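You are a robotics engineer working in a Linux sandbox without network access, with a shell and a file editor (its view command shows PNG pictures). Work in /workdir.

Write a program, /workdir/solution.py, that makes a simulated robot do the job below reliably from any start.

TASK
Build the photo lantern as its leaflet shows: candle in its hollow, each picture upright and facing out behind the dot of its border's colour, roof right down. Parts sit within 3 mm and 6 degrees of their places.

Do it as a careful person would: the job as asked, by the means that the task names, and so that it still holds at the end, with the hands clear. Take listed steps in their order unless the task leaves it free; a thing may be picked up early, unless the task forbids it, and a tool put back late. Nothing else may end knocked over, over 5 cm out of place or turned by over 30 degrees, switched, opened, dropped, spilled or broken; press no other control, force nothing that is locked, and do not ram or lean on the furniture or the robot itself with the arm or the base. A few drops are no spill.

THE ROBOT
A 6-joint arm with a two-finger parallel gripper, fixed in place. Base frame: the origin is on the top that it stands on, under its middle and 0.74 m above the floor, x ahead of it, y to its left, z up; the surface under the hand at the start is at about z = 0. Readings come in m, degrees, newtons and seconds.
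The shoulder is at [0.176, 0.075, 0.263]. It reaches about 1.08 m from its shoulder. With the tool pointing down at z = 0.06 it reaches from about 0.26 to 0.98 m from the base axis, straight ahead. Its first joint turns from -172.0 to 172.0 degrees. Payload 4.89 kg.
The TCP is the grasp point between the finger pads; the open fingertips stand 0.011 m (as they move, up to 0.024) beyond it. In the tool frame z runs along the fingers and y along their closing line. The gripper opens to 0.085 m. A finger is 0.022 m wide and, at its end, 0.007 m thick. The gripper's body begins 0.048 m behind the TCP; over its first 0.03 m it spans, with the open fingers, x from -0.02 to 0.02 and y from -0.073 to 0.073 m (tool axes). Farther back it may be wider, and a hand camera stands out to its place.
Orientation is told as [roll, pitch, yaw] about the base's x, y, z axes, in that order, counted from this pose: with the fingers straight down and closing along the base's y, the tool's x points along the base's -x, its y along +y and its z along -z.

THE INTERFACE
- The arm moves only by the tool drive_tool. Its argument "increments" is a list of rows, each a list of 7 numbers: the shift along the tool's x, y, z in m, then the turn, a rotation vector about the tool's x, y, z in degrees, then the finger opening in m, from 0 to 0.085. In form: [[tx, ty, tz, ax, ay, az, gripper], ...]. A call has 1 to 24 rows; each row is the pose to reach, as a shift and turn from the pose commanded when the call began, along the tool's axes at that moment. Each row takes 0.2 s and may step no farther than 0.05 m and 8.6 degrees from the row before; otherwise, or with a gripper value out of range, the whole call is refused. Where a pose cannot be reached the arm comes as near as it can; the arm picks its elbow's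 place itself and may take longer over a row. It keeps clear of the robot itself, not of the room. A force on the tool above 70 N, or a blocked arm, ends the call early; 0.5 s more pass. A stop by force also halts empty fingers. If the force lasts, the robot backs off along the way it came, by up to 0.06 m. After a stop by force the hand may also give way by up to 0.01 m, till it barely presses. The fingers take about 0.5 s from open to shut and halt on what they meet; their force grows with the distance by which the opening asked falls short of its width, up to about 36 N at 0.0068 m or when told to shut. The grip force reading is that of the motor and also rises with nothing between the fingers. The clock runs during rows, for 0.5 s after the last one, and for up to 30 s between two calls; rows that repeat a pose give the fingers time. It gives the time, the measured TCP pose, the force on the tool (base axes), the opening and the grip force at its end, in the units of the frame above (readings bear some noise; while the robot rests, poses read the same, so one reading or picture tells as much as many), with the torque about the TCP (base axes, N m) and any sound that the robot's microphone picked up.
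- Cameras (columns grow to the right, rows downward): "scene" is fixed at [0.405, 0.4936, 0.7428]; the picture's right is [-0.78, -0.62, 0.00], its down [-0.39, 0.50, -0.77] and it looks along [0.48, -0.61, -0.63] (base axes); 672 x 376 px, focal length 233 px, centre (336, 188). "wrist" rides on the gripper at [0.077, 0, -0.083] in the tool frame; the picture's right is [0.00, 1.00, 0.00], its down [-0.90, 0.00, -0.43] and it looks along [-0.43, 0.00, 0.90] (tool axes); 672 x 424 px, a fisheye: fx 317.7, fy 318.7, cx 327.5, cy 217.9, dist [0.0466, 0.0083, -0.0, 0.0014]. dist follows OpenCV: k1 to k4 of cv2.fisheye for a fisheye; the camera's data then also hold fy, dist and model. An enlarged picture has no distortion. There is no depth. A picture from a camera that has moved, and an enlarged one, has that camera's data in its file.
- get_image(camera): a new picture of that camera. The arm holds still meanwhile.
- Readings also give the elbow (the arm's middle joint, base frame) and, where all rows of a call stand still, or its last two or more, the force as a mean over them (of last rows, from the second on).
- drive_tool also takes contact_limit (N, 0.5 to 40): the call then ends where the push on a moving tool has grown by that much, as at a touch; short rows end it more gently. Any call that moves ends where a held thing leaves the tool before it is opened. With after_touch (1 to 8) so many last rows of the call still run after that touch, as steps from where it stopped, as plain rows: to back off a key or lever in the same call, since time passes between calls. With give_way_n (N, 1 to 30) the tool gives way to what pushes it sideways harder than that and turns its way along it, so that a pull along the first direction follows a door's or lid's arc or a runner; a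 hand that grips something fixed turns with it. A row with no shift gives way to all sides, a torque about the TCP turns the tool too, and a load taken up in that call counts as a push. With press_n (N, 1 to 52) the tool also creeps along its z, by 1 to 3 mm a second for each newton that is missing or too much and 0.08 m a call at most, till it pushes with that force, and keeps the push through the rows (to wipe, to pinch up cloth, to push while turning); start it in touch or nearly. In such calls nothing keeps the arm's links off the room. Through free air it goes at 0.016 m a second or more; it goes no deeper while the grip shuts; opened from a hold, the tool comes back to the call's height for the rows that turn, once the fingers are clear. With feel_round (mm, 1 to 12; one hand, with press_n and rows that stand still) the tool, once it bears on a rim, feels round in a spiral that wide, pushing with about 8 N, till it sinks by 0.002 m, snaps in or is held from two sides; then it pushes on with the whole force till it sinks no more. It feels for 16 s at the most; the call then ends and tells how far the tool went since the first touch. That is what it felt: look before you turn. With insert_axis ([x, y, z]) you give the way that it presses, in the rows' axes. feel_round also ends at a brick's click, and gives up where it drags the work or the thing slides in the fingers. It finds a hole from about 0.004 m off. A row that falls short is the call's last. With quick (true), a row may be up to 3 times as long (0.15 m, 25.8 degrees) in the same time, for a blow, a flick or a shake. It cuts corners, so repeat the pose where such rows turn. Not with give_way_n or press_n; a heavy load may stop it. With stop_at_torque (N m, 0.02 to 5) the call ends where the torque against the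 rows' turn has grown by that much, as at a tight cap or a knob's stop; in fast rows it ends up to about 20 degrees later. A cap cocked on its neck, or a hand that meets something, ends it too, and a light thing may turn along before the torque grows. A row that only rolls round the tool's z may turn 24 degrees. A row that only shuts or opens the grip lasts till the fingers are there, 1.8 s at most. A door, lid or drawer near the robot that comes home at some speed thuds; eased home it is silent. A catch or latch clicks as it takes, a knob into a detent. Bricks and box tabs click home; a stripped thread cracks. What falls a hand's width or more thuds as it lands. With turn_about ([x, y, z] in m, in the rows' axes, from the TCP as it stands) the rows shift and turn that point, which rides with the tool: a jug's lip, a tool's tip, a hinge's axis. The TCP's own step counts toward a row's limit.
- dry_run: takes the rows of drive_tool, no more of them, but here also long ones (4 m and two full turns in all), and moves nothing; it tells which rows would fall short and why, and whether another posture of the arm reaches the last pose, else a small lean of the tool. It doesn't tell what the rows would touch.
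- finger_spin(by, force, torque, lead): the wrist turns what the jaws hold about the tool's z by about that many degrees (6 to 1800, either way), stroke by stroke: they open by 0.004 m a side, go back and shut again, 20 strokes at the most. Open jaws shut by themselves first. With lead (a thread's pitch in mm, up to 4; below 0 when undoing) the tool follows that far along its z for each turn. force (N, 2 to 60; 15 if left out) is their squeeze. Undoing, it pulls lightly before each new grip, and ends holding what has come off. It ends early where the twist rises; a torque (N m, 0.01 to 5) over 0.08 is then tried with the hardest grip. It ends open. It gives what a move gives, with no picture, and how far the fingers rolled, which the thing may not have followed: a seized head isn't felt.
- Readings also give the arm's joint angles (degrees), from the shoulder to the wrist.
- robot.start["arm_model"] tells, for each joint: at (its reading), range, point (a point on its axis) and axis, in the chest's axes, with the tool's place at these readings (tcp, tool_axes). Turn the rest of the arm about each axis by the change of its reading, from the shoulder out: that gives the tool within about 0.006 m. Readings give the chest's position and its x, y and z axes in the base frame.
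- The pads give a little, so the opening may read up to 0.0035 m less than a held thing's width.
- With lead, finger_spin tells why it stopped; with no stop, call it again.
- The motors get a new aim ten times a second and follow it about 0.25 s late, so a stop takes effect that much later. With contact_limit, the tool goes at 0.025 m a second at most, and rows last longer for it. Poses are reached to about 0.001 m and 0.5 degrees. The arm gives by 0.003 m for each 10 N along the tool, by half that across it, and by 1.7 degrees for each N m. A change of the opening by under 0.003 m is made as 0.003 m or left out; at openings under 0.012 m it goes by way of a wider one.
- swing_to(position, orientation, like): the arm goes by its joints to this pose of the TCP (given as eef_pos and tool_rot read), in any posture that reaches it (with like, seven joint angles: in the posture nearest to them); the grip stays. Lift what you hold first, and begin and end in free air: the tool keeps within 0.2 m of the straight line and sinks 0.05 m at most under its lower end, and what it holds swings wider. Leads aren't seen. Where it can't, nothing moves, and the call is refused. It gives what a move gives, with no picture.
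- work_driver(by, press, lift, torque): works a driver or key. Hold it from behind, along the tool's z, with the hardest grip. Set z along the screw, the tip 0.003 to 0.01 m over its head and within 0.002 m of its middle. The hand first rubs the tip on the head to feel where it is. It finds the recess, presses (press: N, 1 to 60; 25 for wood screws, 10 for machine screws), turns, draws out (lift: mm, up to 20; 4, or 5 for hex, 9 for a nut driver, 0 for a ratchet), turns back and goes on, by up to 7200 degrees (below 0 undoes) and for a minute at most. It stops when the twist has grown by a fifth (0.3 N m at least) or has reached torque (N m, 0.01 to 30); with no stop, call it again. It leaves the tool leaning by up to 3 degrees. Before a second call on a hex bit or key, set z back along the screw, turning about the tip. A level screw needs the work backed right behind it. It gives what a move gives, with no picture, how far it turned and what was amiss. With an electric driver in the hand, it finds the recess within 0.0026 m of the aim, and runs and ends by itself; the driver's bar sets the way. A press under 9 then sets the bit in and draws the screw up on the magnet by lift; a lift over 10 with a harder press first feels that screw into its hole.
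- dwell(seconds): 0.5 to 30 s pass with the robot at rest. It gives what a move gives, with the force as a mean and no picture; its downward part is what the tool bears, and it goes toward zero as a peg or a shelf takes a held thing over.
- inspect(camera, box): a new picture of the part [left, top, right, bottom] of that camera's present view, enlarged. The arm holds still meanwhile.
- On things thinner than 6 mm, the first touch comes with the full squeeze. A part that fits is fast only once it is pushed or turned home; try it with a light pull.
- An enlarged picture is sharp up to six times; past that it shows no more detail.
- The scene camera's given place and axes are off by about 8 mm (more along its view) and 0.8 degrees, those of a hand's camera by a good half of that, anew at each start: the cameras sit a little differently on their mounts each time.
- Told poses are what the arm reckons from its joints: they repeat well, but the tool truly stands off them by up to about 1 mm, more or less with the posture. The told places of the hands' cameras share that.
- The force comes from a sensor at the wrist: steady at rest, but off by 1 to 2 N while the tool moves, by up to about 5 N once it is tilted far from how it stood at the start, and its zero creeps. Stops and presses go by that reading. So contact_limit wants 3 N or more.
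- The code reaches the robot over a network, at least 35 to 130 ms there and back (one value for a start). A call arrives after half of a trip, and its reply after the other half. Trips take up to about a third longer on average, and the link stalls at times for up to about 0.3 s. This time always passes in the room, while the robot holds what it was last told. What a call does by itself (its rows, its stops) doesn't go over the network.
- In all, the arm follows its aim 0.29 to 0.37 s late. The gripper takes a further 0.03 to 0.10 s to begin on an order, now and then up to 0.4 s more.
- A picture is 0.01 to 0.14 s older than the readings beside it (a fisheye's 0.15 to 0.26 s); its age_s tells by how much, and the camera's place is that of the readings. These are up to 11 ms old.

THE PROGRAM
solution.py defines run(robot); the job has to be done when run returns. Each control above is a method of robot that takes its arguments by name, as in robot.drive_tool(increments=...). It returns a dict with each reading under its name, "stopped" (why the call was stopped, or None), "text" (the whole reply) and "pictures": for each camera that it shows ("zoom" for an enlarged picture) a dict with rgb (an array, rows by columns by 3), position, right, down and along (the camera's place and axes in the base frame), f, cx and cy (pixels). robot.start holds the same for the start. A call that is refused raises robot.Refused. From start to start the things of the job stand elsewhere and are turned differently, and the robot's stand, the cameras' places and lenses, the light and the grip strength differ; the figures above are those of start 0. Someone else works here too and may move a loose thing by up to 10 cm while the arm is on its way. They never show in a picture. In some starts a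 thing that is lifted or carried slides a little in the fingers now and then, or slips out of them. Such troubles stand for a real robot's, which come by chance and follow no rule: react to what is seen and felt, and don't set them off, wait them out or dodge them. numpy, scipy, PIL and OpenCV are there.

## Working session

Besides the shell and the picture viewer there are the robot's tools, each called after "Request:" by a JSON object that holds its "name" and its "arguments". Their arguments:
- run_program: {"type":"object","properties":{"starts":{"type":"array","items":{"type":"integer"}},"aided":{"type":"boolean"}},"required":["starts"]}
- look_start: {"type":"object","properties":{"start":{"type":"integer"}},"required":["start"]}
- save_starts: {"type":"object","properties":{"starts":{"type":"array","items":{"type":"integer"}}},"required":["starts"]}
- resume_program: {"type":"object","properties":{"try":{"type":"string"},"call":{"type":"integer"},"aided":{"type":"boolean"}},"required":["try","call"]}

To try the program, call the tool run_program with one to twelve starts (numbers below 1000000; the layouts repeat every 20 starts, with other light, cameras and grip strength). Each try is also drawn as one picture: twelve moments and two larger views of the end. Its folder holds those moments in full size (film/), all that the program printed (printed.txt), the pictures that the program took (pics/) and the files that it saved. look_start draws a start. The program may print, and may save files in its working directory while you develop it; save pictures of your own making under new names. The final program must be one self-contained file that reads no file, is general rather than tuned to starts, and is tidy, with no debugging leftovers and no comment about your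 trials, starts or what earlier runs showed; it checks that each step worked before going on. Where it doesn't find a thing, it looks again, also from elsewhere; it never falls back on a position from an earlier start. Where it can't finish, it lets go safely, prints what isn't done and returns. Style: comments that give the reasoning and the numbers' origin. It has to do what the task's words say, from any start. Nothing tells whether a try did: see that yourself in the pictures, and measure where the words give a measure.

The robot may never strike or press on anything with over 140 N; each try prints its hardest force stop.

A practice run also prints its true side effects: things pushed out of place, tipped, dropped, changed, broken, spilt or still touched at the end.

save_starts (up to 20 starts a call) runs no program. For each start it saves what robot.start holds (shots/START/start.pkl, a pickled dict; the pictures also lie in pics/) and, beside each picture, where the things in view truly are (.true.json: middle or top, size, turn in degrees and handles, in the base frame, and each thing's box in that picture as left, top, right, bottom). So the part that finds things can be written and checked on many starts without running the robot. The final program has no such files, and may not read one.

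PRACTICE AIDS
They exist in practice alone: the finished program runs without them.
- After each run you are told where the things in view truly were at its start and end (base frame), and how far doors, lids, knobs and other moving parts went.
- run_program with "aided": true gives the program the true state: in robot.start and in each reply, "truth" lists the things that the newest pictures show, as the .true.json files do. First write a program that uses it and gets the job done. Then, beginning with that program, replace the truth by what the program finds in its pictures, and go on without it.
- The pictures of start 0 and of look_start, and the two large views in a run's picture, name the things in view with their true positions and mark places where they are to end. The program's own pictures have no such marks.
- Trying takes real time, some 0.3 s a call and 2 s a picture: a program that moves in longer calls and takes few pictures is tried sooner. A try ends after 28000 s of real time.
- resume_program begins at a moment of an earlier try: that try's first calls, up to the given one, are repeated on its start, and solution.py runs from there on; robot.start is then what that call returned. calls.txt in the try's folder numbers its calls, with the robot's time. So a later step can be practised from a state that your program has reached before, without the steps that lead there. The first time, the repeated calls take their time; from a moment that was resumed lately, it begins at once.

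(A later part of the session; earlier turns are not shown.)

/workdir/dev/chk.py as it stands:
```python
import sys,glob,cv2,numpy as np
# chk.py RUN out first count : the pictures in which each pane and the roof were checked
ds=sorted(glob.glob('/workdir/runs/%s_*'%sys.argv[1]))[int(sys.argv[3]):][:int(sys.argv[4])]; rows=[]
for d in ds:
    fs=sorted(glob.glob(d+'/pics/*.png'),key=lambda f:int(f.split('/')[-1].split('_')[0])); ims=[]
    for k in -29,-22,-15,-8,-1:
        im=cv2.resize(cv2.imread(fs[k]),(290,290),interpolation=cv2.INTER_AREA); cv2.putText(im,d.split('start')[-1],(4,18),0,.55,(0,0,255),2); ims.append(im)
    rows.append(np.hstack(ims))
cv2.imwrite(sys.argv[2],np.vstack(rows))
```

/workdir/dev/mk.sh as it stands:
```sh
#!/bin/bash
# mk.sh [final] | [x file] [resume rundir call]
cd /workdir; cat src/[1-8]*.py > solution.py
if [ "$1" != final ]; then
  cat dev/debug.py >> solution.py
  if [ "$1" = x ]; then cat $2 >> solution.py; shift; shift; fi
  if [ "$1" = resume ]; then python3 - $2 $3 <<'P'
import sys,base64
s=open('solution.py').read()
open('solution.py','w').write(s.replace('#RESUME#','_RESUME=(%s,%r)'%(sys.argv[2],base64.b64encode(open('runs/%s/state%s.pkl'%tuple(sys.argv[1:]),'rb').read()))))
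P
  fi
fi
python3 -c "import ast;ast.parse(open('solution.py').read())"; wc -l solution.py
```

View /workdir/view/a.png

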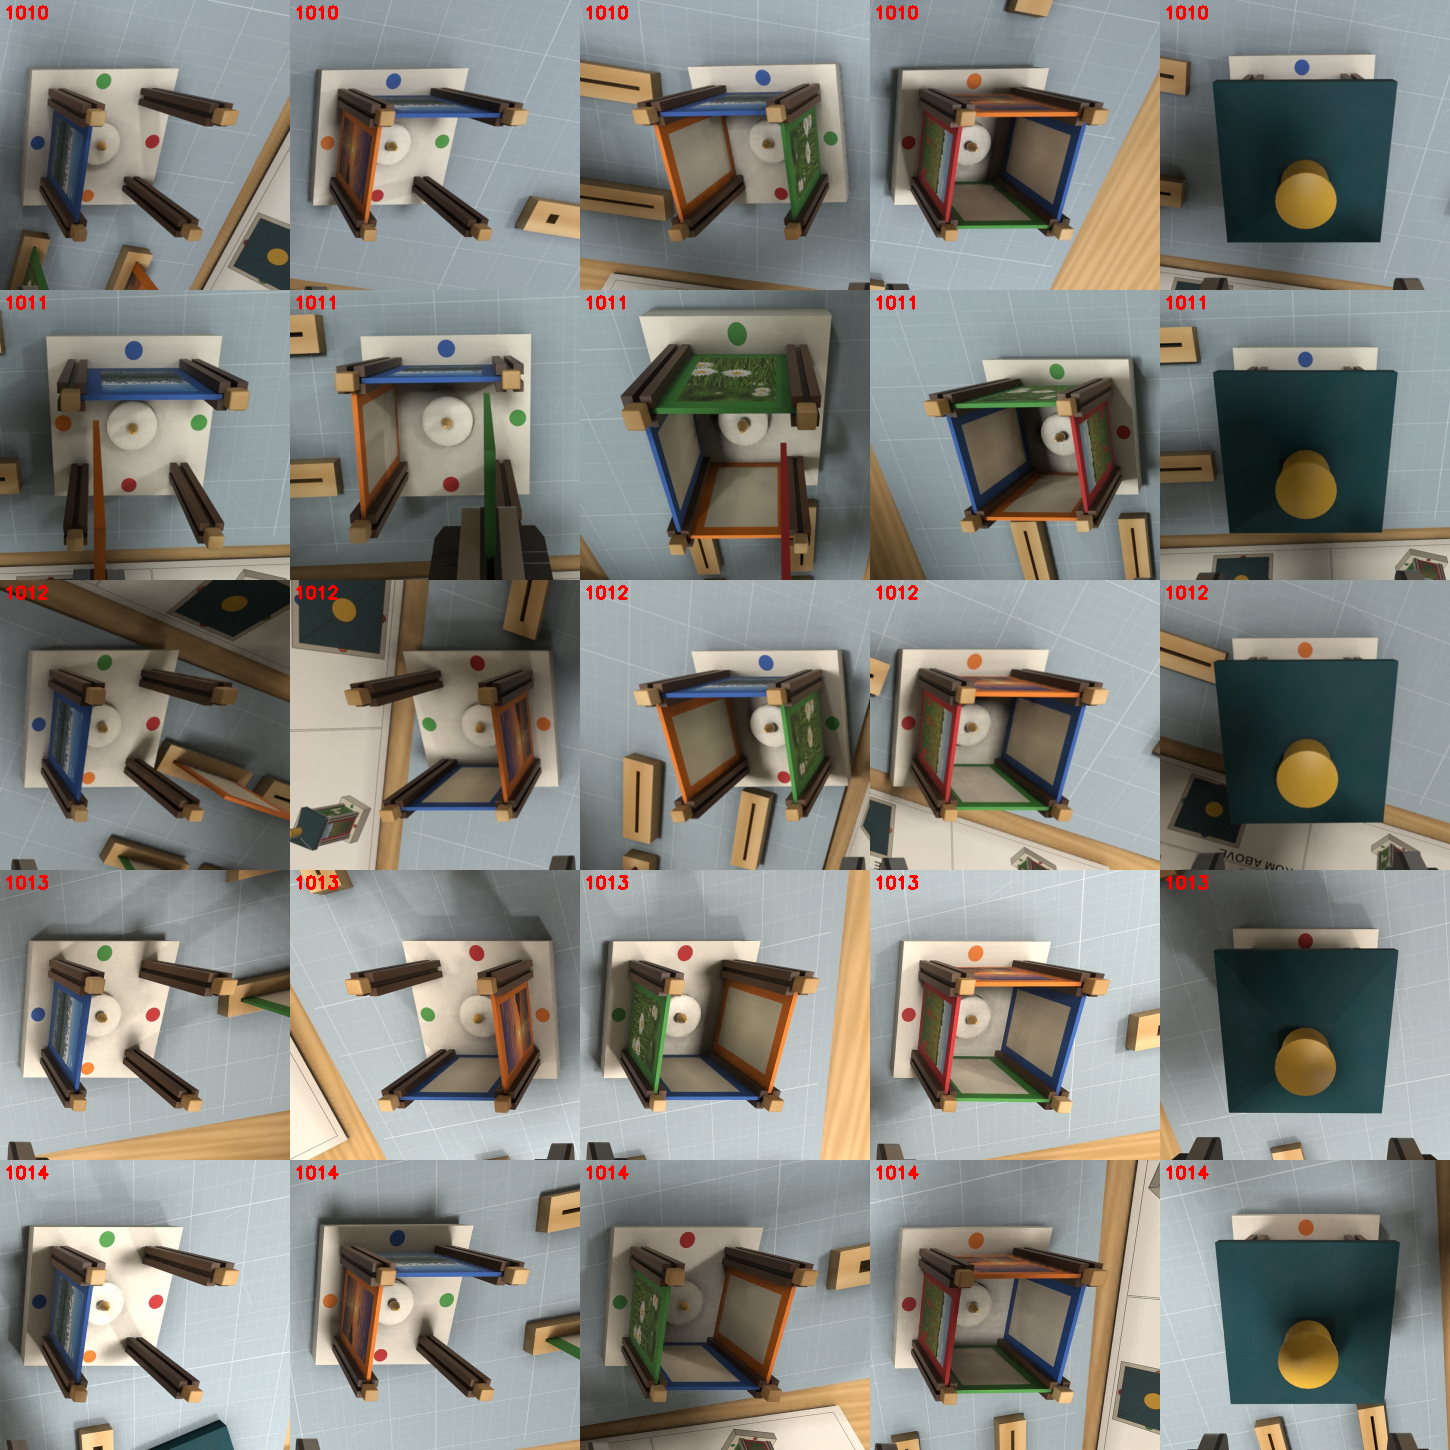

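View /workdir/view/b.png

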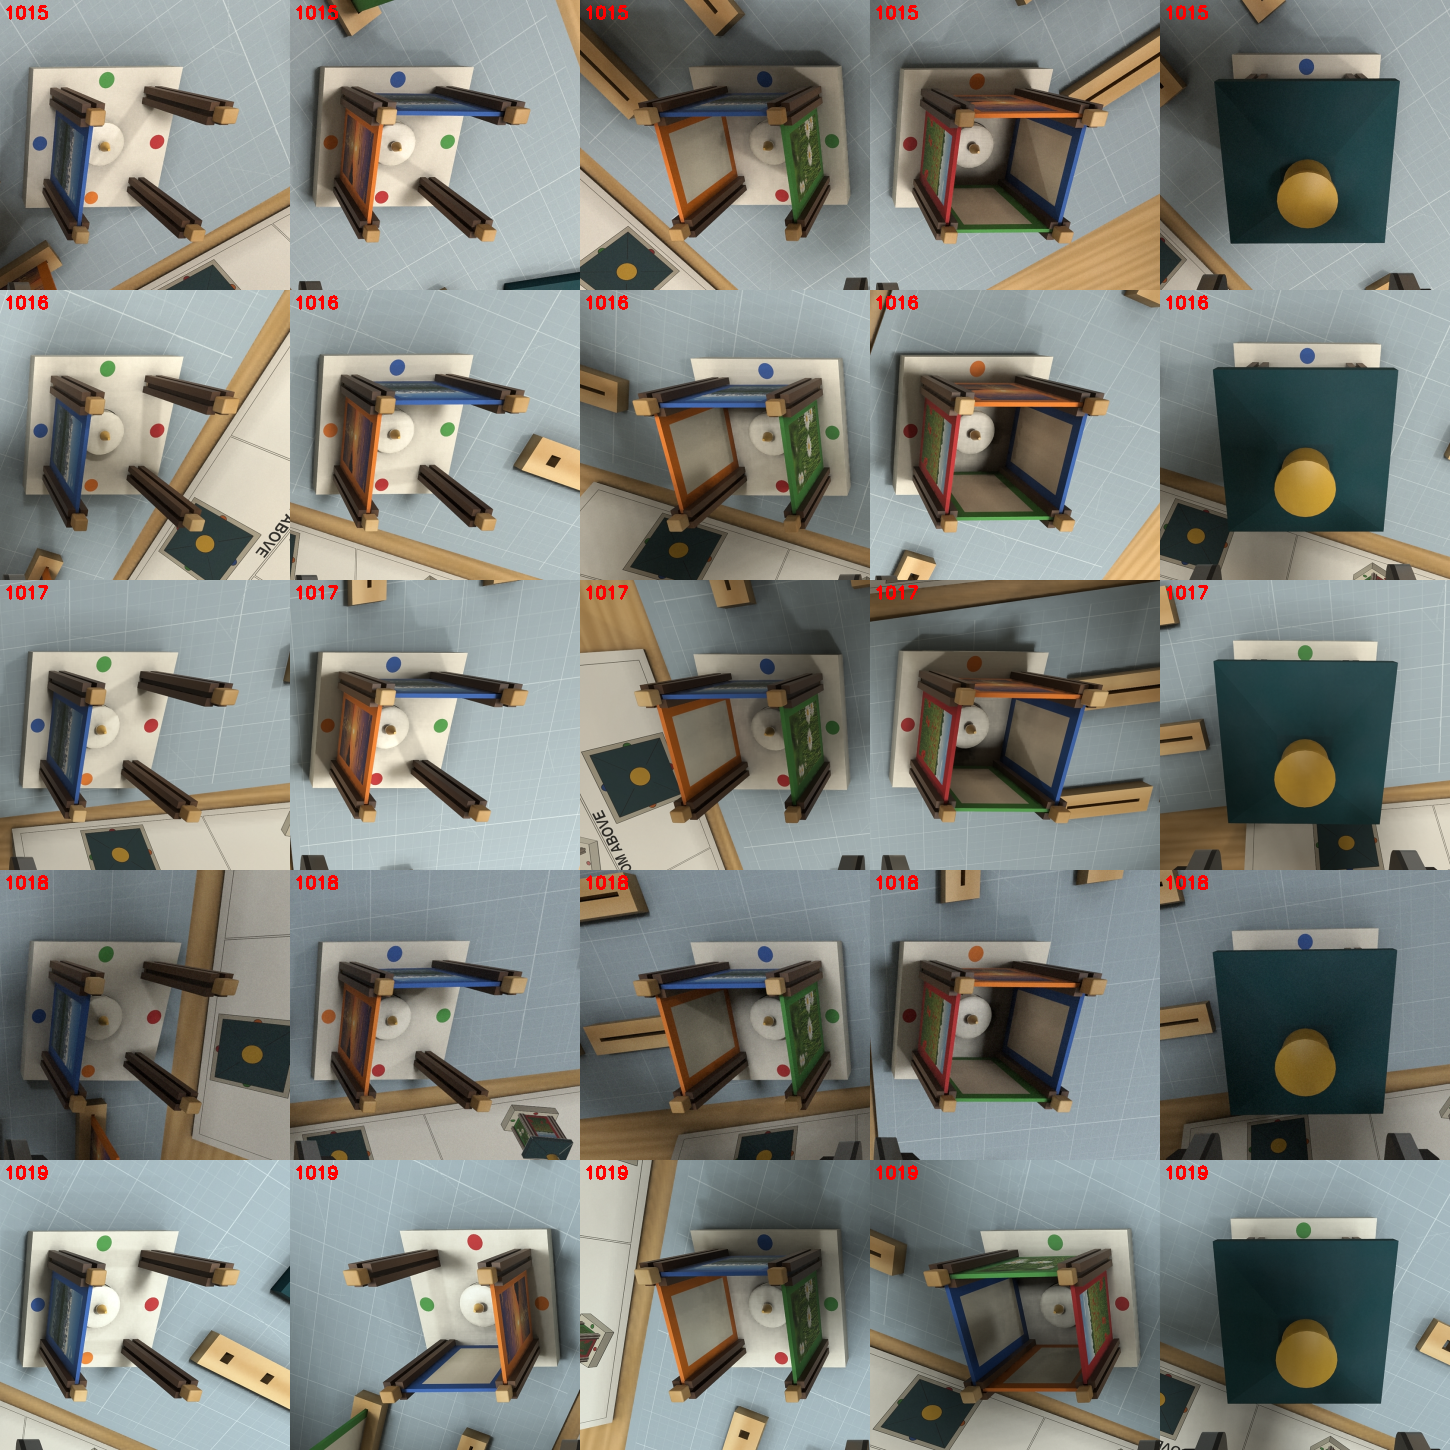

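Request:
{"name": "run_program", "arguments": {"starts": [1000,1001,1002,1003,1004,1005,1006,1007,1008,1009]}}

```text
start 1000: the program ran to its end; ended at 510 s after 507 calls; force stops 0; side effects: none; picture: runs/059_start1000/film.png
truly, at the start (base frame, m): plaster lantern base middle [0.48, 0.009, 0.022], turned 47.0 degrees; battery candle middle [0.56, 0.161, 0.027], turned -50.0 degrees; grooved post middle [0.749, 0.213, 0.073], turned -135.0 degrees; grooved post middle [0.711, 0.175, 0.073], turned -135.0 degrees; grooved post middle [0.672, 0.136, 0.073], turned -135.0 degrees; grooved post middle [0.634, 0.098, 0.073], turned -135.0 degrees; lake pane middle [0.323, -0.268, 0.058], turned -135.0 degrees; sunset pane middle [0.408, -0.183, 0.058], turned -135.0 degrees; daisy pane middle [0.326, -0.101, 0.058], turned -135.0 degrees; poppy pane middle [0.241, -0.186, 0.058], turned -135.0 degrees; lantern roof middle [0.603, 0.244, 0.043], turned -135.0 degrees; photo lantern project board middle [0.479, 0.007, 0.013], turned -135.0 degrees
truly, at the end (base frame, m): plaster lantern base middle [0.48, 0.009, 0.022], turned 47.0 degrees; grooved post middle [0.478, 0.066, 0.085], turned 137.0 degrees; grooved post middle [0.423, 0.007, 0.085], turned 137.0 degrees; lake pane middle [0.451, 0.037, 0.084], turned -133.0 degrees; lantern roof middle [0.48, 0.009, 0.169], turned 137.0 degrees; photo lantern project board middle [0.479, 0.007, 0.013], turned -135.0 degrees; photo lantern leaflet middle [0.701, -0.186, 0.133], turned -136.0 degrees
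the roof isn't where it was
The lantern is built.

start 1001: the program ran to its end; ended at 514 s after 417 calls; force stops 0; side effects: none; picture: runs/059_start1001/film.png
truly, at the start (base frame, m): plaster lantern base middle [0.418, -0.357, 0.022], turned -109.0 degrees; battery candle middle [0.59, -0.261, 0.027], turned 31.0 degrees; grooved post middle [0.78, -0.379, 0.073], turned -180.0 degrees; grooved post middle [0.726, -0.379, 0.073], turned -180.0 degrees; grooved post middle [0.672, -0.379, 0.073], turned -180.0 degrees; grooved post middle [0.618, -0.379, 0.073], turned -180.0 degrees; lake pane middle [0.139, -0.417, 0.058], turned -180.0 degrees; sunset pane middle [0.259, -0.417, 0.058], turned -180.0 degrees; daisy pane middle [0.259, -0.302, 0.058], turned -180.0 degrees; poppy pane middle [0.139, -0.302, 0.058], turned -180.0 degrees; lantern roof middle [0.699, -0.254, 0.043], turned -180.0 degrees
truly, at the end (base frame, m): plaster lantern base middle [0.418, -0.357, 0.022], turned -109.0 degrees; grooved post middle [0.367, -0.382, 0.085], turned 161.0 degrees; grooved post middle [0.393, -0.306, 0.085], turned 161.0 degrees; grooved post middle [0.443, -0.407, 0.085], turned 161.0 degrees; daisy pane middle [0.405, -0.395, 0.084], turned -18.0 degrees; poppy pane middle [0.38, -0.345, 0.084], turned -109.0 degrees; lantern roof middle [0.418, -0.357, 0.169], turned 161.0 degrees; photo lantern project board middle [0.444, -0.334, 0.013], turned 180.0 degrees; photo lantern leaflet middle [0.444, -0.619, 0.133], turned -180.0 degrees
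The lantern is built.

start 1002: the program ran to its end; ended at 455 s after 397 calls; force stops 0; side effects: none; picture: runs/059_start1002/film.png
truly, at the start (base frame, m): plaster lantern base middle [0.332, -0.562, 0.022], turned 92.0 degrees; battery candle middle [0.225, -0.463, 0.027], turned 120.0 degrees; grooved post middle [0.321, -0.171, 0.073], turned -90.0 degrees; grooved post middle [0.321, -0.225, 0.073], turned -90.0 degrees; grooved post middle [0.321, -0.279, 0.073], turned -90.0 degrees; grooved post middle [0.321, -0.333, 0.073], turned -90.0 degrees; lake pane middle [0.359, -0.812, 0.058], turned -90.0 degrees; sunset pane middle [0.359, -0.692, 0.058], turned -90.0 degrees; daisy pane middle [0.244, -0.692, 0.058], turned -90.0 degrees; poppy pane middle [0.244, -0.812, 0.058], turned -90.0 degrees; lantern roof middle [0.196, -0.252, 0.043], turned -90.0 degrees; photo lantern project board middle [0.276, -0.507, 0.013], turned -90.0 degrees; photo lantern leaflet middle [0.561, -0.56, 0.133], turned -89.0 degrees
truly, at the end (base frame, m): plaster lantern base middle [0.332, -0.562, 0.022], turned 92.0 degrees; grooved post middle [0.293, -0.604, 0.085], turned 93.0 degrees; grooved post middle [0.37, -0.521, 0.085], turned -176.0 degrees; grooved post middle [0.29, -0.525, 0.085], turned -88.0 degrees; lake pane middle [0.291, -0.564, 0.084], turned -87.0 degrees; lantern roof middle [0.331, -0.563, 0.169], turned -87.0 degrees; photo lantern project board middle [0.276, -0.507, 0.013], turned -90.0 degrees; photo lantern leaflet middle [0.561, -0.56, 0.133], turned -89.0 degrees
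The lantern is built.

start 1003: the program ran to its end; ended at 470 s after 466 calls; force stops 0; side effects: none; picture: runs/059_start1003/film.png
truly, at the start (base frame, m): plaster lantern base middle [0.574, -0.001, 0.022], turned -178.0 degrees; battery candle middle [0.543, 0.182, 0.027], turned -144.0 degrees; grooved post middle [0.749, 0.213, 0.073], turned -135.0 degrees; grooved post middle [0.711, 0.175, 0.073], turned -135.0 degrees; grooved post middle [0.672, 0.136, 0.073], turned -135.0 degrees; grooved post middle [0.634, 0.098, 0.073], turned -135.0 degrees; lake pane middle [0.323, -0.268, 0.058], turned -135.0 degrees; sunset pane middle [0.408, -0.183, 0.058], turned -135.0 degrees; daisy pane middle [0.326, -0.101, 0.058], turned -135.0 degrees; poppy pane middle [0.241, -0.186, 0.058], turned -135.0 degrees; lantern roof middle [0.641, 0.227, 0.043], turned -126.0 degrees; photo lantern project board middle [0.479, 0.007, 0.013], turned -135.0 degrees; photo lantern leaflet middle [0.643, -0.245, 0.133], turned -135.0 degrees
truly, at the end (base frame, m): plaster lantern base middle [0.574, -0.001, 0.022], turned -178.0 degrees; grooved post middle [0.533, 0.038, 0.085], turned -88.0 degrees; grooved post middle [0.613, 0.04, 0.085], turned -175.0 degrees; grooved post middle [0.535, -0.043, 0.085], turned -179.0 degrees; daisy pane middle [0.535, -0.002, 0.084], turned -88.0 degrees; poppy pane middle [0.573, 0.038, 0.084], turned -179.0 degrees; lantern roof middle [0.574, -0.001, 0.169], turned -88.0 degrees; photo lantern project board middle [0.479, 0.007, 0.013], turned -135.0 degrees; photo lantern leaflet middle [0.643, -0.245, 0.133], turned -135.0 degrees
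The lantern is built.

start 1004: the program ran to its end; ended at 484 s after 455 calls; force stops 0; side effects: none; picture: runs/059_start1004/film.png
truly, at the start (base frame, m): plaster lantern base middle [0.509, -0.037, 0.022], turned 53.0 degrees; battery candle middle [0.535, 0.167, 0.027], turned 163.0 degrees; grooved post middle [0.749, 0.213, 0.073], turned -135.0 degrees; grooved post middle [0.711, 0.175, 0.073], turned -135.0 degrees; grooved post middle [0.672, 0.136, 0.073], turned -135.0 degrees; grooved post middle [0.634, 0.098, 0.073], turned -135.0 degrees; lake pane middle [0.323, -0.268, 0.058], turned -135.0 degrees; sunset pane middle [0.408, -0.183, 0.058], turned -135.0 degrees; daisy pane middle [0.326, -0.102, 0.058], turned -135.0 degrees; poppy pane middle [0.241, -0.186, 0.058], turned -135.0 degrees; lantern roof middle [0.603, 0.244, 0.043], turned -135.0 degrees
truly, at the end (base frame, m): plaster lantern base middle [0.509, -0.037, 0.022], turned 53.0 degrees; grooved post middle [0.453, -0.045, 0.085], turned 143.0 degrees; grooved post middle [0.566, -0.029, 0.085], turned -127.0 degrees; grooved post middle [0.501, 0.02, 0.085], turned 143.0 degrees; lake pane middle [0.478, -0.012, 0.084], turned -127.0 degrees; daisy pane middle [0.533, -0.004, 0.084], turned 143.0 degrees; lantern roof middle [0.509, -0.037, 0.169], turned 143.0 degrees; photo lantern project board middle [0.479, 0.007, 0.013], turned -135.0 degrees; photo lantern leaflet middle [0.705, -0.175, 0.133], turned -136.0 degrees
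The lantern is built.

start 1005: the program ran to its end; ended at 490 s after 404 calls; force stops 0; side effects: none; picture: runs/059_start1005/film.png
truly, at the start (base frame, m): plaster lantern base middle [0.391, -0.32, 0.022], turned 102.0 degrees; battery candle middle [0.597, -0.258, 0.027], turned -43.0 degrees; grooved post middle [0.776, -0.378, 0.073], turned 180.0 degrees; grooved post middle [0.722, -0.378, 0.073], turned 180.0 degrees; grooved post middle [0.668, -0.378, 0.073], turned 180.0 degrees; grooved post middle [0.614, -0.378, 0.073], turned 180.0 degrees; lake pane middle [0.135, -0.416, 0.058], turned 180.0 degrees; sunset pane middle [0.255, -0.416, 0.058], turned 180.0 degrees; daisy pane middle [0.255, -0.301, 0.058], turned 180.0 degrees; poppy pane middle [0.135, -0.301, 0.058], turned 180.0 degrees; lantern roof middle [0.695, -0.253, 0.043], turned 180.0 degrees; photo lantern leaflet middle [0.386, -0.624, 0.133], turned 179.0 degrees; photo lantern project board middle [0.44, -0.333, 0.013], turned 180.0 degrees
truly, at the end (base frame, m): plaster lantern base middle [0.391, -0.32, 0.022], turned 102.0 degrees; grooved post middle [0.439, -0.35, 0.085], turned 101.0 degrees; grooved post middle [0.422, -0.272, 0.085], turned 102.0 degrees; grooved post middle [0.36, -0.367, 0.085], turned 103.0 degrees; grooved post middle [0.344, -0.289, 0.085], turned 102.0 degrees; sunset pane middle [0.399, -0.358, 0.084], turned 12.0 degrees; lantern roof middle [0.391, -0.32, 0.169], turned 102.0 degrees; photo lantern project board middle [0.44, -0.333, 0.013], turned 180.0 degrees; photo lantern leaflet middle [0.386, -0.624, 0.133], turned 179.0 degrees
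The lantern is built.

start 1006: the program ran to its end; ended at 458 s after 401 calls; force stops 0; side effects: none; picture: runs/059_start1006/film.png
truly, at the start (base frame, m): plaster lantern base middle [0.412, -0.423, 0.022], turned 6.0 degrees; battery candle middle [0.544, -0.263, 0.027], turned 157.0 degrees; grooved post middle [0.803, -0.361, 0.073], turned -179.0 degrees; grooved post middle [0.749, -0.362, 0.073], turned -179.0 degrees; grooved post middle [0.695, -0.364, 0.073], turned -179.0 degrees; grooved post middle [0.641, -0.365, 0.073], turned -179.0 degrees; lake pane middle [0.164, -0.415, 0.058], turned -179.0 degrees; sunset pane middle [0.283, -0.412, 0.058], turned -179.0 degrees; daisy pane middle [0.281, -0.297, 0.058], turned -179.0 degrees; poppy pane middle [0.161, -0.3, 0.058], turned -179.0 degrees; lantern roof middle [0.704, -0.248, 0.043], turned 178.0 degrees; photo lantern project board middle [0.466, -0.324, 0.013], turned -179.0 degrees; photo lantern leaflet middle [0.461, -0.628, 0.133], turned -180.0 degrees
truly, at the end (base frame, m): plaster lantern base middle [0.412, -0.423, 0.022], turned 6.0 degrees; grooved post middle [0.368, -0.388, 0.085], turned 96.0 degrees; grooved post middle [0.448, -0.38, 0.085], turned 96.0 degrees; lantern roof middle [0.412, -0.424, 0.169], turned 95.0 degrees; photo lantern leaflet middle [0.461, -0.628, 0.133], turned -180.0 degrees; photo lantern project board middle [0.466, -0.324, 0.013], turned -179.0 degrees
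The lantern is built.

start 1007: the program ran to its end; ended at 464 s after 402 calls; force stops 0; side effects: none; picture: runs/059_start1007/film.png
truly, at the start (base frame, m): plaster lantern base middle [0.426, -0.401, 0.022], turned 165.0 degrees; battery candle middle [0.598, -0.263, 0.027], turned -179.0 degrees; grooved post middle [0.802, -0.363, 0.073], turned -179.0 degrees; grooved post middle [0.748, -0.365, 0.073], turned -179.0 degrees; grooved post middle [0.694, -0.366, 0.073], turned -179.0 degrees; grooved post middle [0.64, -0.367, 0.073], turned -179.0 degrees; lake pane middle [0.162, -0.416, 0.058], turned -179.0 degrees; sunset pane middle [0.282, -0.413, 0.058], turned -179.0 degrees; daisy pane middle [0.279, -0.298, 0.058], turned -179.0 degrees; poppy pane middle [0.159, -0.301, 0.058], turned -179.0 degrees; lantern roof middle [0.701, -0.255, 0.043], turned 89.0 degrees; photo lantern project board middle [0.465, -0.326, 0.013], turned -179.0 degrees; photo lantern leaflet middle [0.431, -0.629, 0.133], turned 180.0 degrees
truly, at the end (base frame, m): plaster lantern base middle [0.426, -0.401, 0.022], turned 165.0 degrees; grooved post middle [0.398, -0.352, 0.085], turned 163.0 degrees; grooved post middle [0.377, -0.429, 0.085], turned 76.0 degrees; grooved post middle [0.455, -0.45, 0.085], turned -106.0 degrees; lake pane middle [0.416, -0.439, 0.084], turned -15.0 degrees; daisy pane middle [0.387, -0.39, 0.084], turned -105.0 degrees; lantern roof middle [0.427, -0.4, 0.169], turned 75.0 degrees; photo lantern project board middle [0.465, -0.326, 0.013], turned -179.0 degrees; photo lantern leaflet middle [0.431, -0.629, 0.133], turned 180.0 degrees
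The lantern is built.

start 1008: the program ran to its end; ended at 452 s after 399 calls; force stops 0; side effects: none; picture: runs/059_start1008/film.png
truly, at the start (base frame, m): plaster lantern base middle [0.452, -0.359, 0.022], turned 40.0 degrees; battery candle middle [0.579, -0.274, 0.027], turned -180.0 degrees; grooved post middle [0.78, -0.379, 0.073], turned -180.0 degrees; grooved post middle [0.726, -0.379, 0.073], turned 180.0 degrees; grooved post middle [0.672, -0.379, 0.073], turned -180.0 degrees; grooved post middle [0.618, -0.379, 0.073], turned -180.0 degrees; lake pane middle [0.139, -0.417, 0.058], turned -180.0 degrees; sunset pane middle [0.259, -0.417, 0.058], turned -180.0 degrees; daisy pane middle [0.259, -0.302, 0.058], turned -180.0 degrees; poppy pane middle [0.139, -0.302, 0.058], turned -180.0 degrees; lantern roof middle [0.699, -0.254, 0.043], turned -180.0 degrees; photo lantern leaflet middle [0.441, -0.616, 0.133], turned 180.0 degrees; photo lantern project board middle [0.444, -0.334, 0.013], turned -180.0 degrees
truly, at the end (base frame, m): plaster lantern base middle [0.452, -0.359, 0.022], turned 40.0 degrees; grooved post middle [0.396, -0.354, 0.085], turned 130.0 degrees; grooved post middle [0.457, -0.302, 0.085], turned 130.0 degrees; sunset pane middle [0.421, -0.384, 0.084], turned -50.0 degrees; lantern roof middle [0.453, -0.359, 0.169], turned 130.0 degrees; photo lantern project board middle [0.444, -0.334, 0.013], turned 180.0 degrees; photo lantern leaflet middle [0.441, -0.616, 0.133], turned 180.0 degrees
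The lantern is built.

start 1009: the program ran to its end; ended at 511 s after 456 calls; force stops 0; side effects: none; picture: runs/059_start1009/film.png
truly, at the start (base frame, m): plaster lantern base middle [0.443, -0.079, 0.022], turned -65.0 degrees; battery candle middle [0.458, 0.09, 0.027], turned 162.0 degrees; grooved post middle [0.714, 0.177, 0.073], turned -135.0 degrees; grooved post middle [0.675, 0.139, 0.073], turned -135.0 degrees; grooved post middle [0.637, 0.101, 0.073], turned -135.0 degrees; grooved post middle [0.599, 0.063, 0.073], turned -135.0 degrees; lake pane middle [0.287, -0.303, 0.058], turned -135.0 degrees; sunset pane middle [0.372, -0.218, 0.058], turned -135.0 degrees; daisy pane middle [0.291, -0.137, 0.058], turned -135.0 degrees; poppy pane middle [0.206, -0.222, 0.058], turned -135.0 degrees; lantern roof middle [0.568, 0.208, 0.043], turned -135.0 degrees
truly, at the end (base frame, m): plaster lantern base middle [0.443, -0.079, 0.022], turned -65.0 degrees; grooved post middle [0.39, -0.059, 0.085], turned 117.0 degrees; grooved post middle [0.462, -0.025, 0.085], turned -65.0 degrees; sunset pane middle [0.426, -0.042, 0.084], turned -155.0 degrees; lantern roof middle [0.443, -0.078, 0.169], turned 115.0 degrees; photo lantern project board middle [0.444, -0.028, 0.013], turned -135.0 degrees; photo lantern leaflet middle [0.621, -0.261, 0.133], turned -134.0 degrees
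The lantern is built.
```

```bash
cd /workdir; md5sum solution.py runs/059_start1009/solution.py runs/058_start1010/solution.py; python3 dev/chk.py 059 view/a.png 0 5; python3 dev/chk.py 059 view/b.png 5 5; ls -la view/a.png view/b.png; for d in runs/058_* runs/059_*; do echo "$(basename $d) pics $(ls $d/pics | grep -c png) thud $(grep -ci 'thud\|left the tool' $d/calls.txt) $(head -1 $d/printed.txt)"; done; sed -n 100,103p runs/059_start1000/calls.txt
```

```text
8d8a8e4d33c9fa6dcba61cb9c5d0f3cd  solution.py
8d8a8e4d33c9fa6dcba61cb9c5d0f3cd  runs/059_start1009/solution.py
8d8a8e4d33c9fa6dcba61cb9c5d0f3cd  runs/058_start1010/solution.py
-rw-r--r-- 1 agent agent 3004886 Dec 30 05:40 view/a.png
-rw-r--r-- 1 agent agent 3027000 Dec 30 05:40 view/b.png
058_start1010 pics 87 thud 0 The lantern is built.
058_start1011 pics 93 thud 0 The lantern is built.
058_start1012 pics 87 thud 0 The lantern is built.
058_start1013 pics 87 thud 0 The lantern is built.
058_start1014 pics 90 thud 0 The lantern is built.
058_start1015 pics 87 thud 0 The lantern is built.
058_start1016 pics 90 thud 0 The lantern is built.
058_start1017 pics 87 thud 0 The lantern is built.
058_start1018 pics 87 thud 0 The lantern is built.
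058_start1019 pics 87 thud 0 The lantern is built.
059_start1000 pics 99 thud 0 the roof isn't where it was
059_start1001 pics 87 thud 0 The lantern is built.
059_start1002 pics 87 thud 0 The lantern is built.
059_start1003 pics 87 thud 0 The lantern is built.
059_start1004 pics 87 thud 0 The lantern is built.
059_start1005 pics 87 thud 0 The lantern is built.
059_start1006 pics 87 thud 0 The lantern is built.
059_start1007 pics 87 thud 0 The lantern is built.
059_start1008 pics 87 thud 0 The lantern is built.
059_start1009 pics 87 thud 0 The lantern is built.
100 115.2 s drive_tool
101 116.7 s drive_tool
102 118.6 s drive_tool
103 118.7 s dry_run
```

View /workdir/view/a.png

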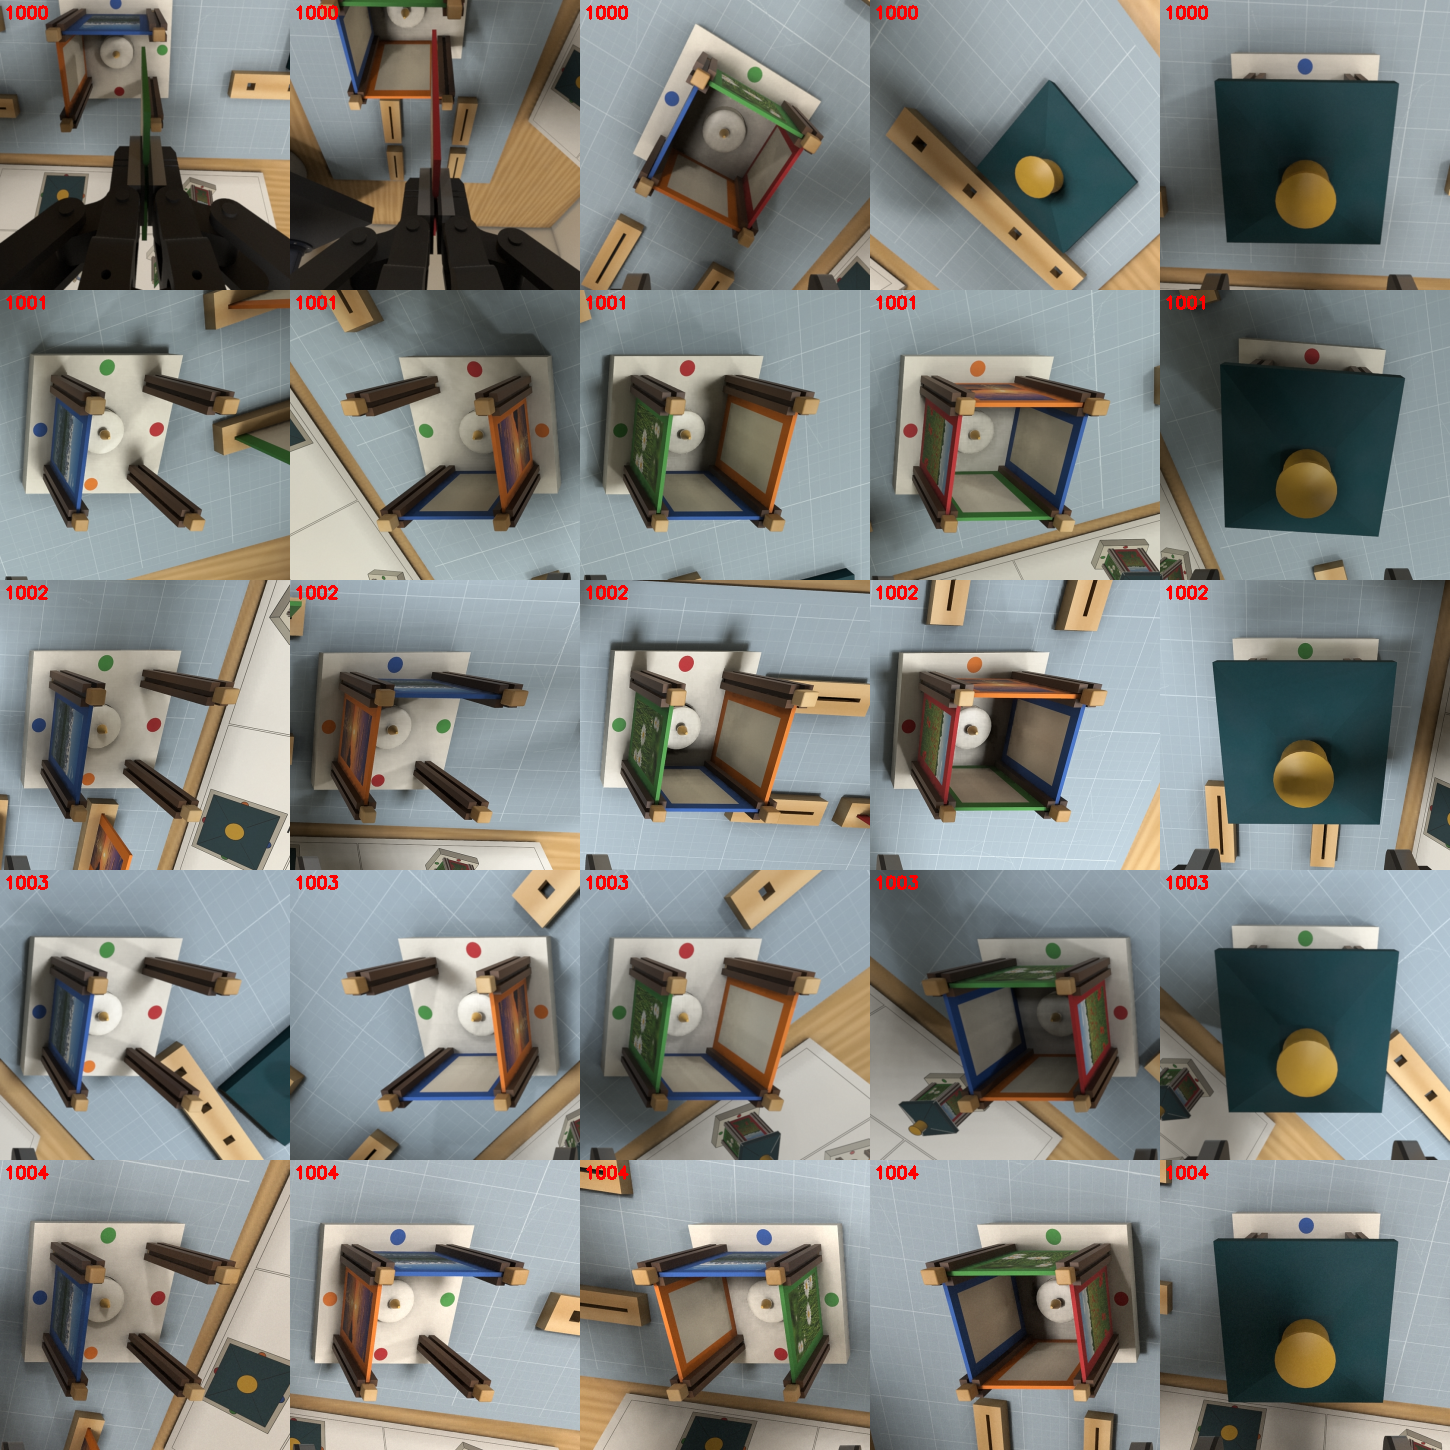

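View /workdir/view/b.png

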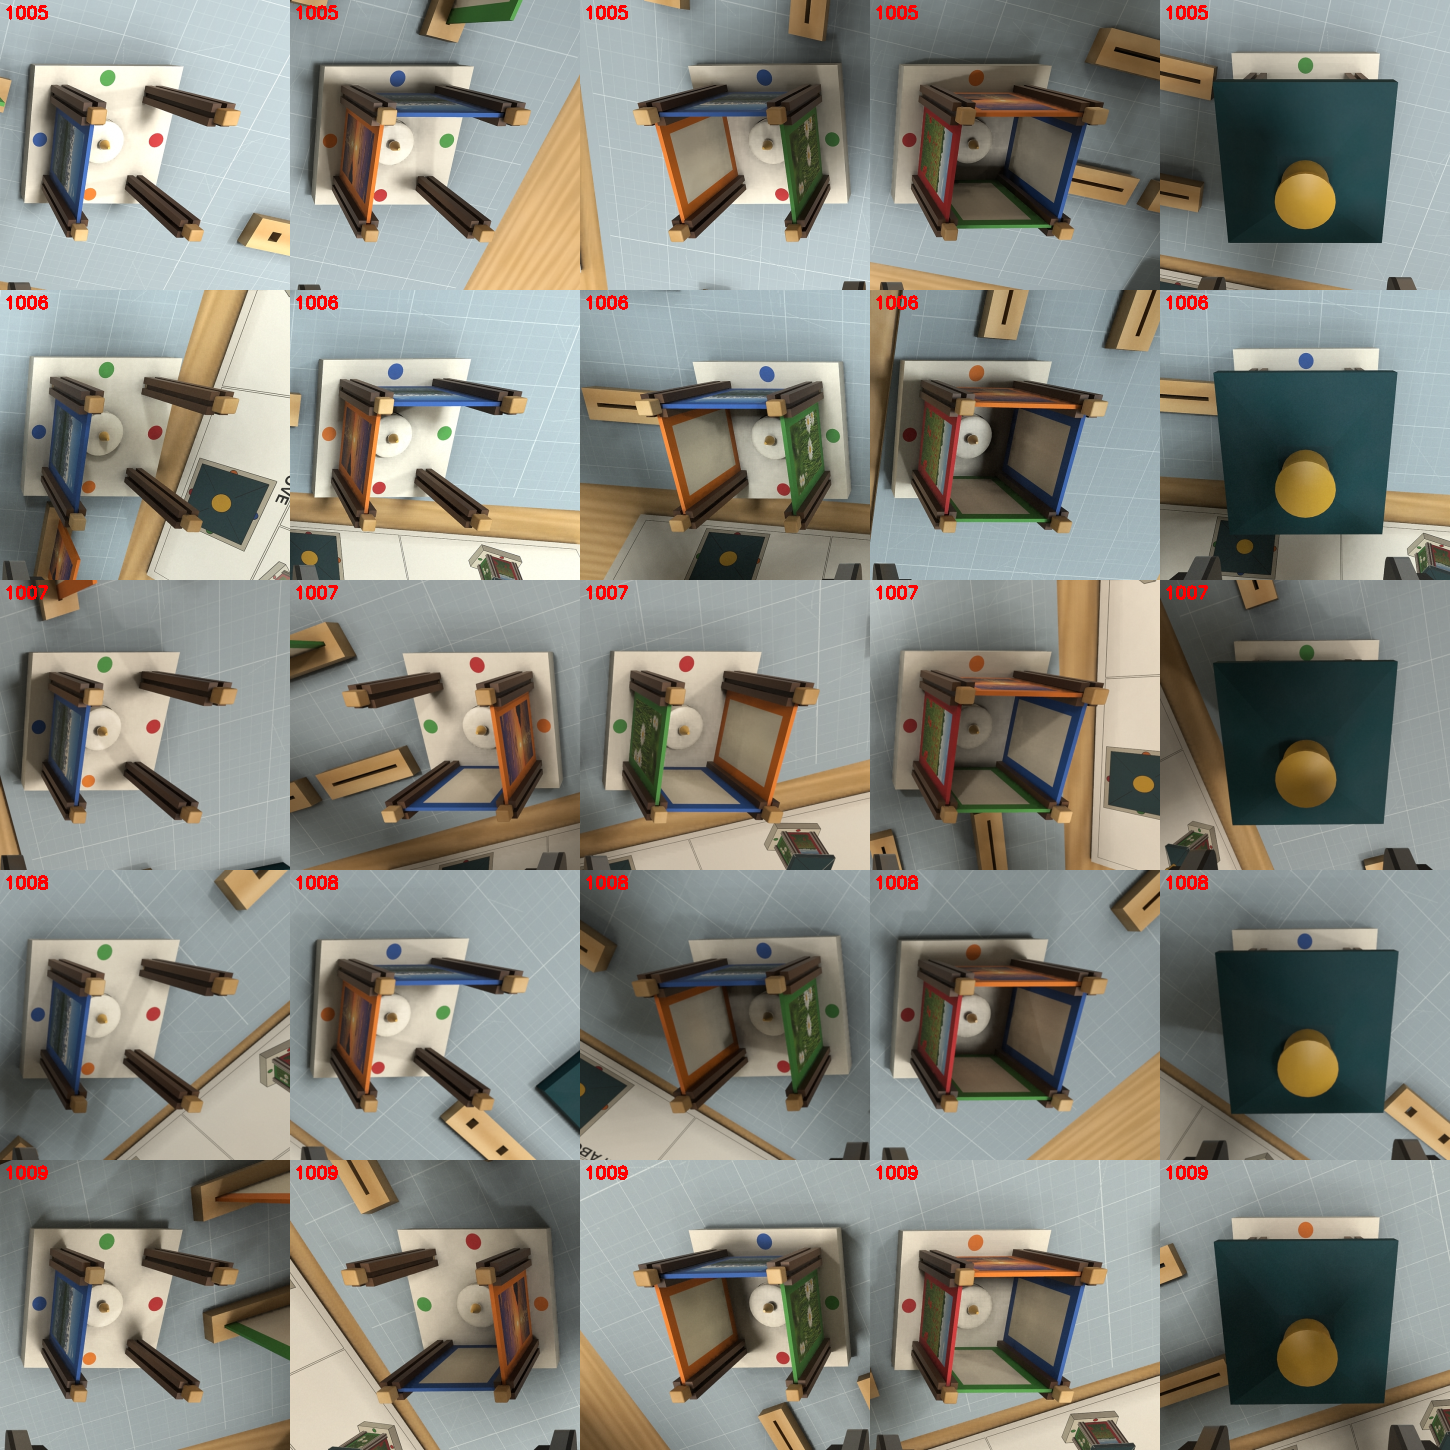

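```bash
cd /workdir; python3 - <<'P'
import glob,cv2,numpy as np
rows=[]
for s in 1012,1011,1014,1016:
    L=[l.split() for l in open('runs/058_start%d/calls.txt'%s) if l[0].isdigit()]
    seq=''.join({'inspect':'I','get_image':'G','drive_tool':'d'}.get(l[3],'') for l in L)
    import re
    print(s,re.sub(r'd+',lambda m:' %d '%len(m.group()),seq[seq.rindex('G'):]))
P
```

```text
1012 G 2 I 2 I 9 II 1 II 7 I 1 I 2 I 7 II 1 II 8 I 1 I 2 I 8 II 1 II 10 I 1 I 2 I 7 II 1 II 7 I 1 I 2 I 7 II 1 II 10 I 1 I 2 I 10 II 1 II 9 I 1 I 2 I 9 II 1 II 9 I 1 I 2 I 9 II 1 II 12 I 1 I 2 I 6 II 1 II 9 I 1 I 2 I 6 II 1 II 7 I
1011 G 2 I 2 I 10 II 1 II 7 I 1 I 2 I 7 II 1 II 9 I 1 I 2 I 8 II 1 II 8 I 1 I 2 I 7 II 1 II 8 I 1 I 2 I 7 II 1 II 8 I 1 I 2 I 10 II 1 II 10 I 1 I 2 I 9 II 1 II 10 I 1 I 2 I 7 II 1 II 9 I 1 I 3 I 9 II 1 II 8 II 5 II 5 II 12 I 2 I 2 I 11 II 1 II 8 I
1014 G 1 I 2 I 6 II 1 II 8 I 1 I 2 I 7 II 1 II 10 I 2 I 2 I 7 II 1 II 7 I 1 I 2 I 8 II 1 II 7 I 1 I 2 I 11 II 1 II 4 I 2 II 8 I 1 I 2 I 7 II 1 II 11 I 2 I 2 I 10 II 1 II 10 I 1 I 2 I 9 II 1 II 11 I 1 I 2 I 7 II 1 II 9 I 1 I 2 I 8 II 1 II 10 I
1016 G 2 I 2 I 8 II 1 II 5 I 2 II 7 I 1 I 2 I 7 II 1 II 10 I 1 I 2 I 8 II 1 II 8 I 1 I 2 I 7 II 1 II 8 I 1 I 2 I 6 II 1 II 10 I 1 I 2 I 6 II 1 II 12 I 1 I 2 I 8 II 1 II 9 I 1 I 2 I 6 II 1 II 12 I 1 I 2 I 9 II 1 II 10 I 1 I 2 I 8 II 1 II 7 I
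```

```bash
cd /workdir; dev/mk.sh
```

```text
1997 solution.py
```

Request:
{"name": "run_program", "arguments": {"starts": [1011], "aided": true}}

```text
start 1011: the program ran to its end; ended at 521 s after 519 calls; force stops 0; side effects: none; picture: runs/060_start1011/film.png
truly, at the start (base frame, m): plaster lantern base middle [0.454, -0.07, 0.022], turned 43.0 degrees; battery candle middle [0.497, 0.115, 0.027], turned -87.0 degrees; grooved post middle [0.728, 0.19, 0.073], turned -135.0 degrees; grooved post middle [0.69, 0.152, 0.073], turned -135.0 degrees; grooved post middle [0.651, 0.114, 0.073], turned -135.0 degrees; grooved post middle [0.613, 0.076, 0.073], turned -135.0 degrees; lake pane middle [0.299, -0.288, 0.058], turned -135.0 degrees; sunset pane middle [0.385, -0.204, 0.058], turned -135.0 degrees; daisy pane middle [0.304, -0.122, 0.058], turned -135.0 degrees; poppy pane middle [0.218, -0.206, 0.058], turned -135.0 degrees; lantern roof middle [0.612, 0.203, 0.043], turned -45.0 degrees; photo lantern leaflet middle [0.645, -0.23, 0.133], turned -135.0 degrees
truly, at the end (base frame, m): plaster lantern base middle [0.454, -0.07, 0.022], turned 43.0 degrees; grooved post middle [0.397, -0.068, 0.085], turned 133.0 degrees; grooved post middle [0.51, -0.072, 0.085], turned -137.0 degrees; grooved post middle [0.455, -0.013, 0.085], turned 133.0 degrees; lake pane middle [0.427, -0.04, 0.084], turned -137.0 degrees; daisy pane middle [0.483, -0.042, 0.084], turned 134.0 degrees; lantern roof middle [0.454, -0.07, 0.169], turned -137.0 degrees; photo lantern project board middle [0.458, -0.014, 0.013], turned -135.0 degrees; photo lantern leaflet middle [0.645, -0.23, 0.133], turned -135.0 degrees
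the roof isn't where it was
The lantern is built.
VERDICT ok worst 1.3 mm 1 deg
```

```bash
cd /workdir; cp bak/solution_058.py solution.py; md5sum solution.py; sed -n '/install red pane/,/install roof/p' runs/060_start1011/log.txt | sed 's/array//g; s/  */ /g' | cut -c1-150 | grep -v "locate_base\|measure" | head -48
```

```text
8d8a8e4d33c9fa6dcba61cb9c5d0f3cd  solution.py
 373.6 install red pane (call 348)
 373.6 pick red pane 
 373.6 choose red pane 
 373.6 -> (([ 0. , 0. , 98. , 179.01, -0. , 18.82]), 'rel', 0, 'cost', 0, 'hand lean 12')
 378.6 match 071 locate_standing PANE [ 1.13 -3.35 0.16 -2.03 0.1 -0.25] share 0.74 n 102
 378.6 fit 071 locate_standing PANE [ 0.05 -0.36 0.2 -0.17 0.04 -0.09] share 0.72 n 102
 378.6 choose red pane 
 378.6 -> (([ 0., 0., 98., 0., 156., 0.]), 'rel', 0, 'cost', 0, 'hand lean 24')
 378.6 take red pane 
 389.8 match 072 locate_near PANE [ 0.45 -0.2 0.01 0.08 -0.04 0.34] share 0.52 n 60
 393.3 drive take {'contact_limit': 6} left [ 0.01 0.48 0.07 -0.06 0.36 0.05] F [-0.5, -1.1, 0.3] w 0.0281 []
 397.7 grip [39.81 0. 89.74] w 0.0023 lean 23.8 j7 -149.4 load 0.0
 397.7 place red pane 
 405.9 TRUTH held red pane: centre in tool [19.96 0.07 45.08] minus belief [-0.03 0.07 0.15] tilt 0 (belief 0.1) dyaw -0.2
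 405.9 fit 073 look_at_held PANE [ 0.01 0.16 -0.03 -0.01 0.01 0.01] share 0.71 n 97
 405.9 TRUTH held red pane: centre in tool [19.96 0.07 45.08] minus belief [ 0.43 -0.08 -1.16] tilt 0 (belief 1.3) dyaw -0.2
 407.6 TRUTH held red pane: centre in tool [19.54 0.26 45.38] minus belief [ 0.01 0.11 -0.86] tilt 1 (belief 0.2) dyaw -0.2
 407.6 fit 075 look_at_held PANE [ 0.01 0.08 0.04 -0.11 -0.05 0.09] share 0.80 n 79
 407.6 TRUTH held red pane: centre in tool [19.54 0.26 45.38] minus belief [ 0.08 0.13 -0.84] tilt 1 (belief 0.2) dyaw -0.3
 407.6 fit 076 locate_posts POST [-0.08 0.07 0.01 0.28 0.2 -0.23] share 0.92 n 85
 407.6 fit 076 locate_posts POST [ 0.03 0.06 -0.03 0.26 0.32 0.05] share 0.89 n 118
 411.5 lower red pane 
 411.5 aim error [ 0.32 0.04 115.36 -0.12 0.12 -0.07]
 414.6 drive lower {'contact_limit': 5} left [-0. 0.78 0.49 -0. 0. -0. ] F [0.3, 1.1, -0.5] w 0.0023 []
 418.9 drive lower {'contact_limit': 5} left [-0.04 -0.36 -0.25 -0. 0. -0. ] F [0.1, 1.4, 0.3] w 0.0023 []
 420.7 drive lower {'contact_limit': 5} left [ 3.13 -0.42 7.64 -0. 0.1 -0. ] F [-0.2, 1.0, 0.3] w 0.0023 stopped in row 6: touch []
 420.7 height 0.3 [ 0.35 0.04 0.25 -0.12 0.02 -0.07]
 420.7 let_go 
 423.8 check red pane 
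 426.8 fit 077 locate_posts POST [-0.01 0.15 0.04 -0.09 -0.03 1.3 ] share 0.96 n 111
 426.8 fit 077 locate_posts POST [ 0.52 0.05 -0.01 -0.05 -0. -0.13] share 0.95 n 168
 426.8 fit 077 locate_posts POST [-0.04 0. 0.01 0.23 0.26 0.01] share 0.93 n 116
 426.8 fit 077 locate_posts POST [ 0.02 0. -0.01 0.15 0.07 0.17] share 0.84 n 56
 426.8 install roof (call 429)
```

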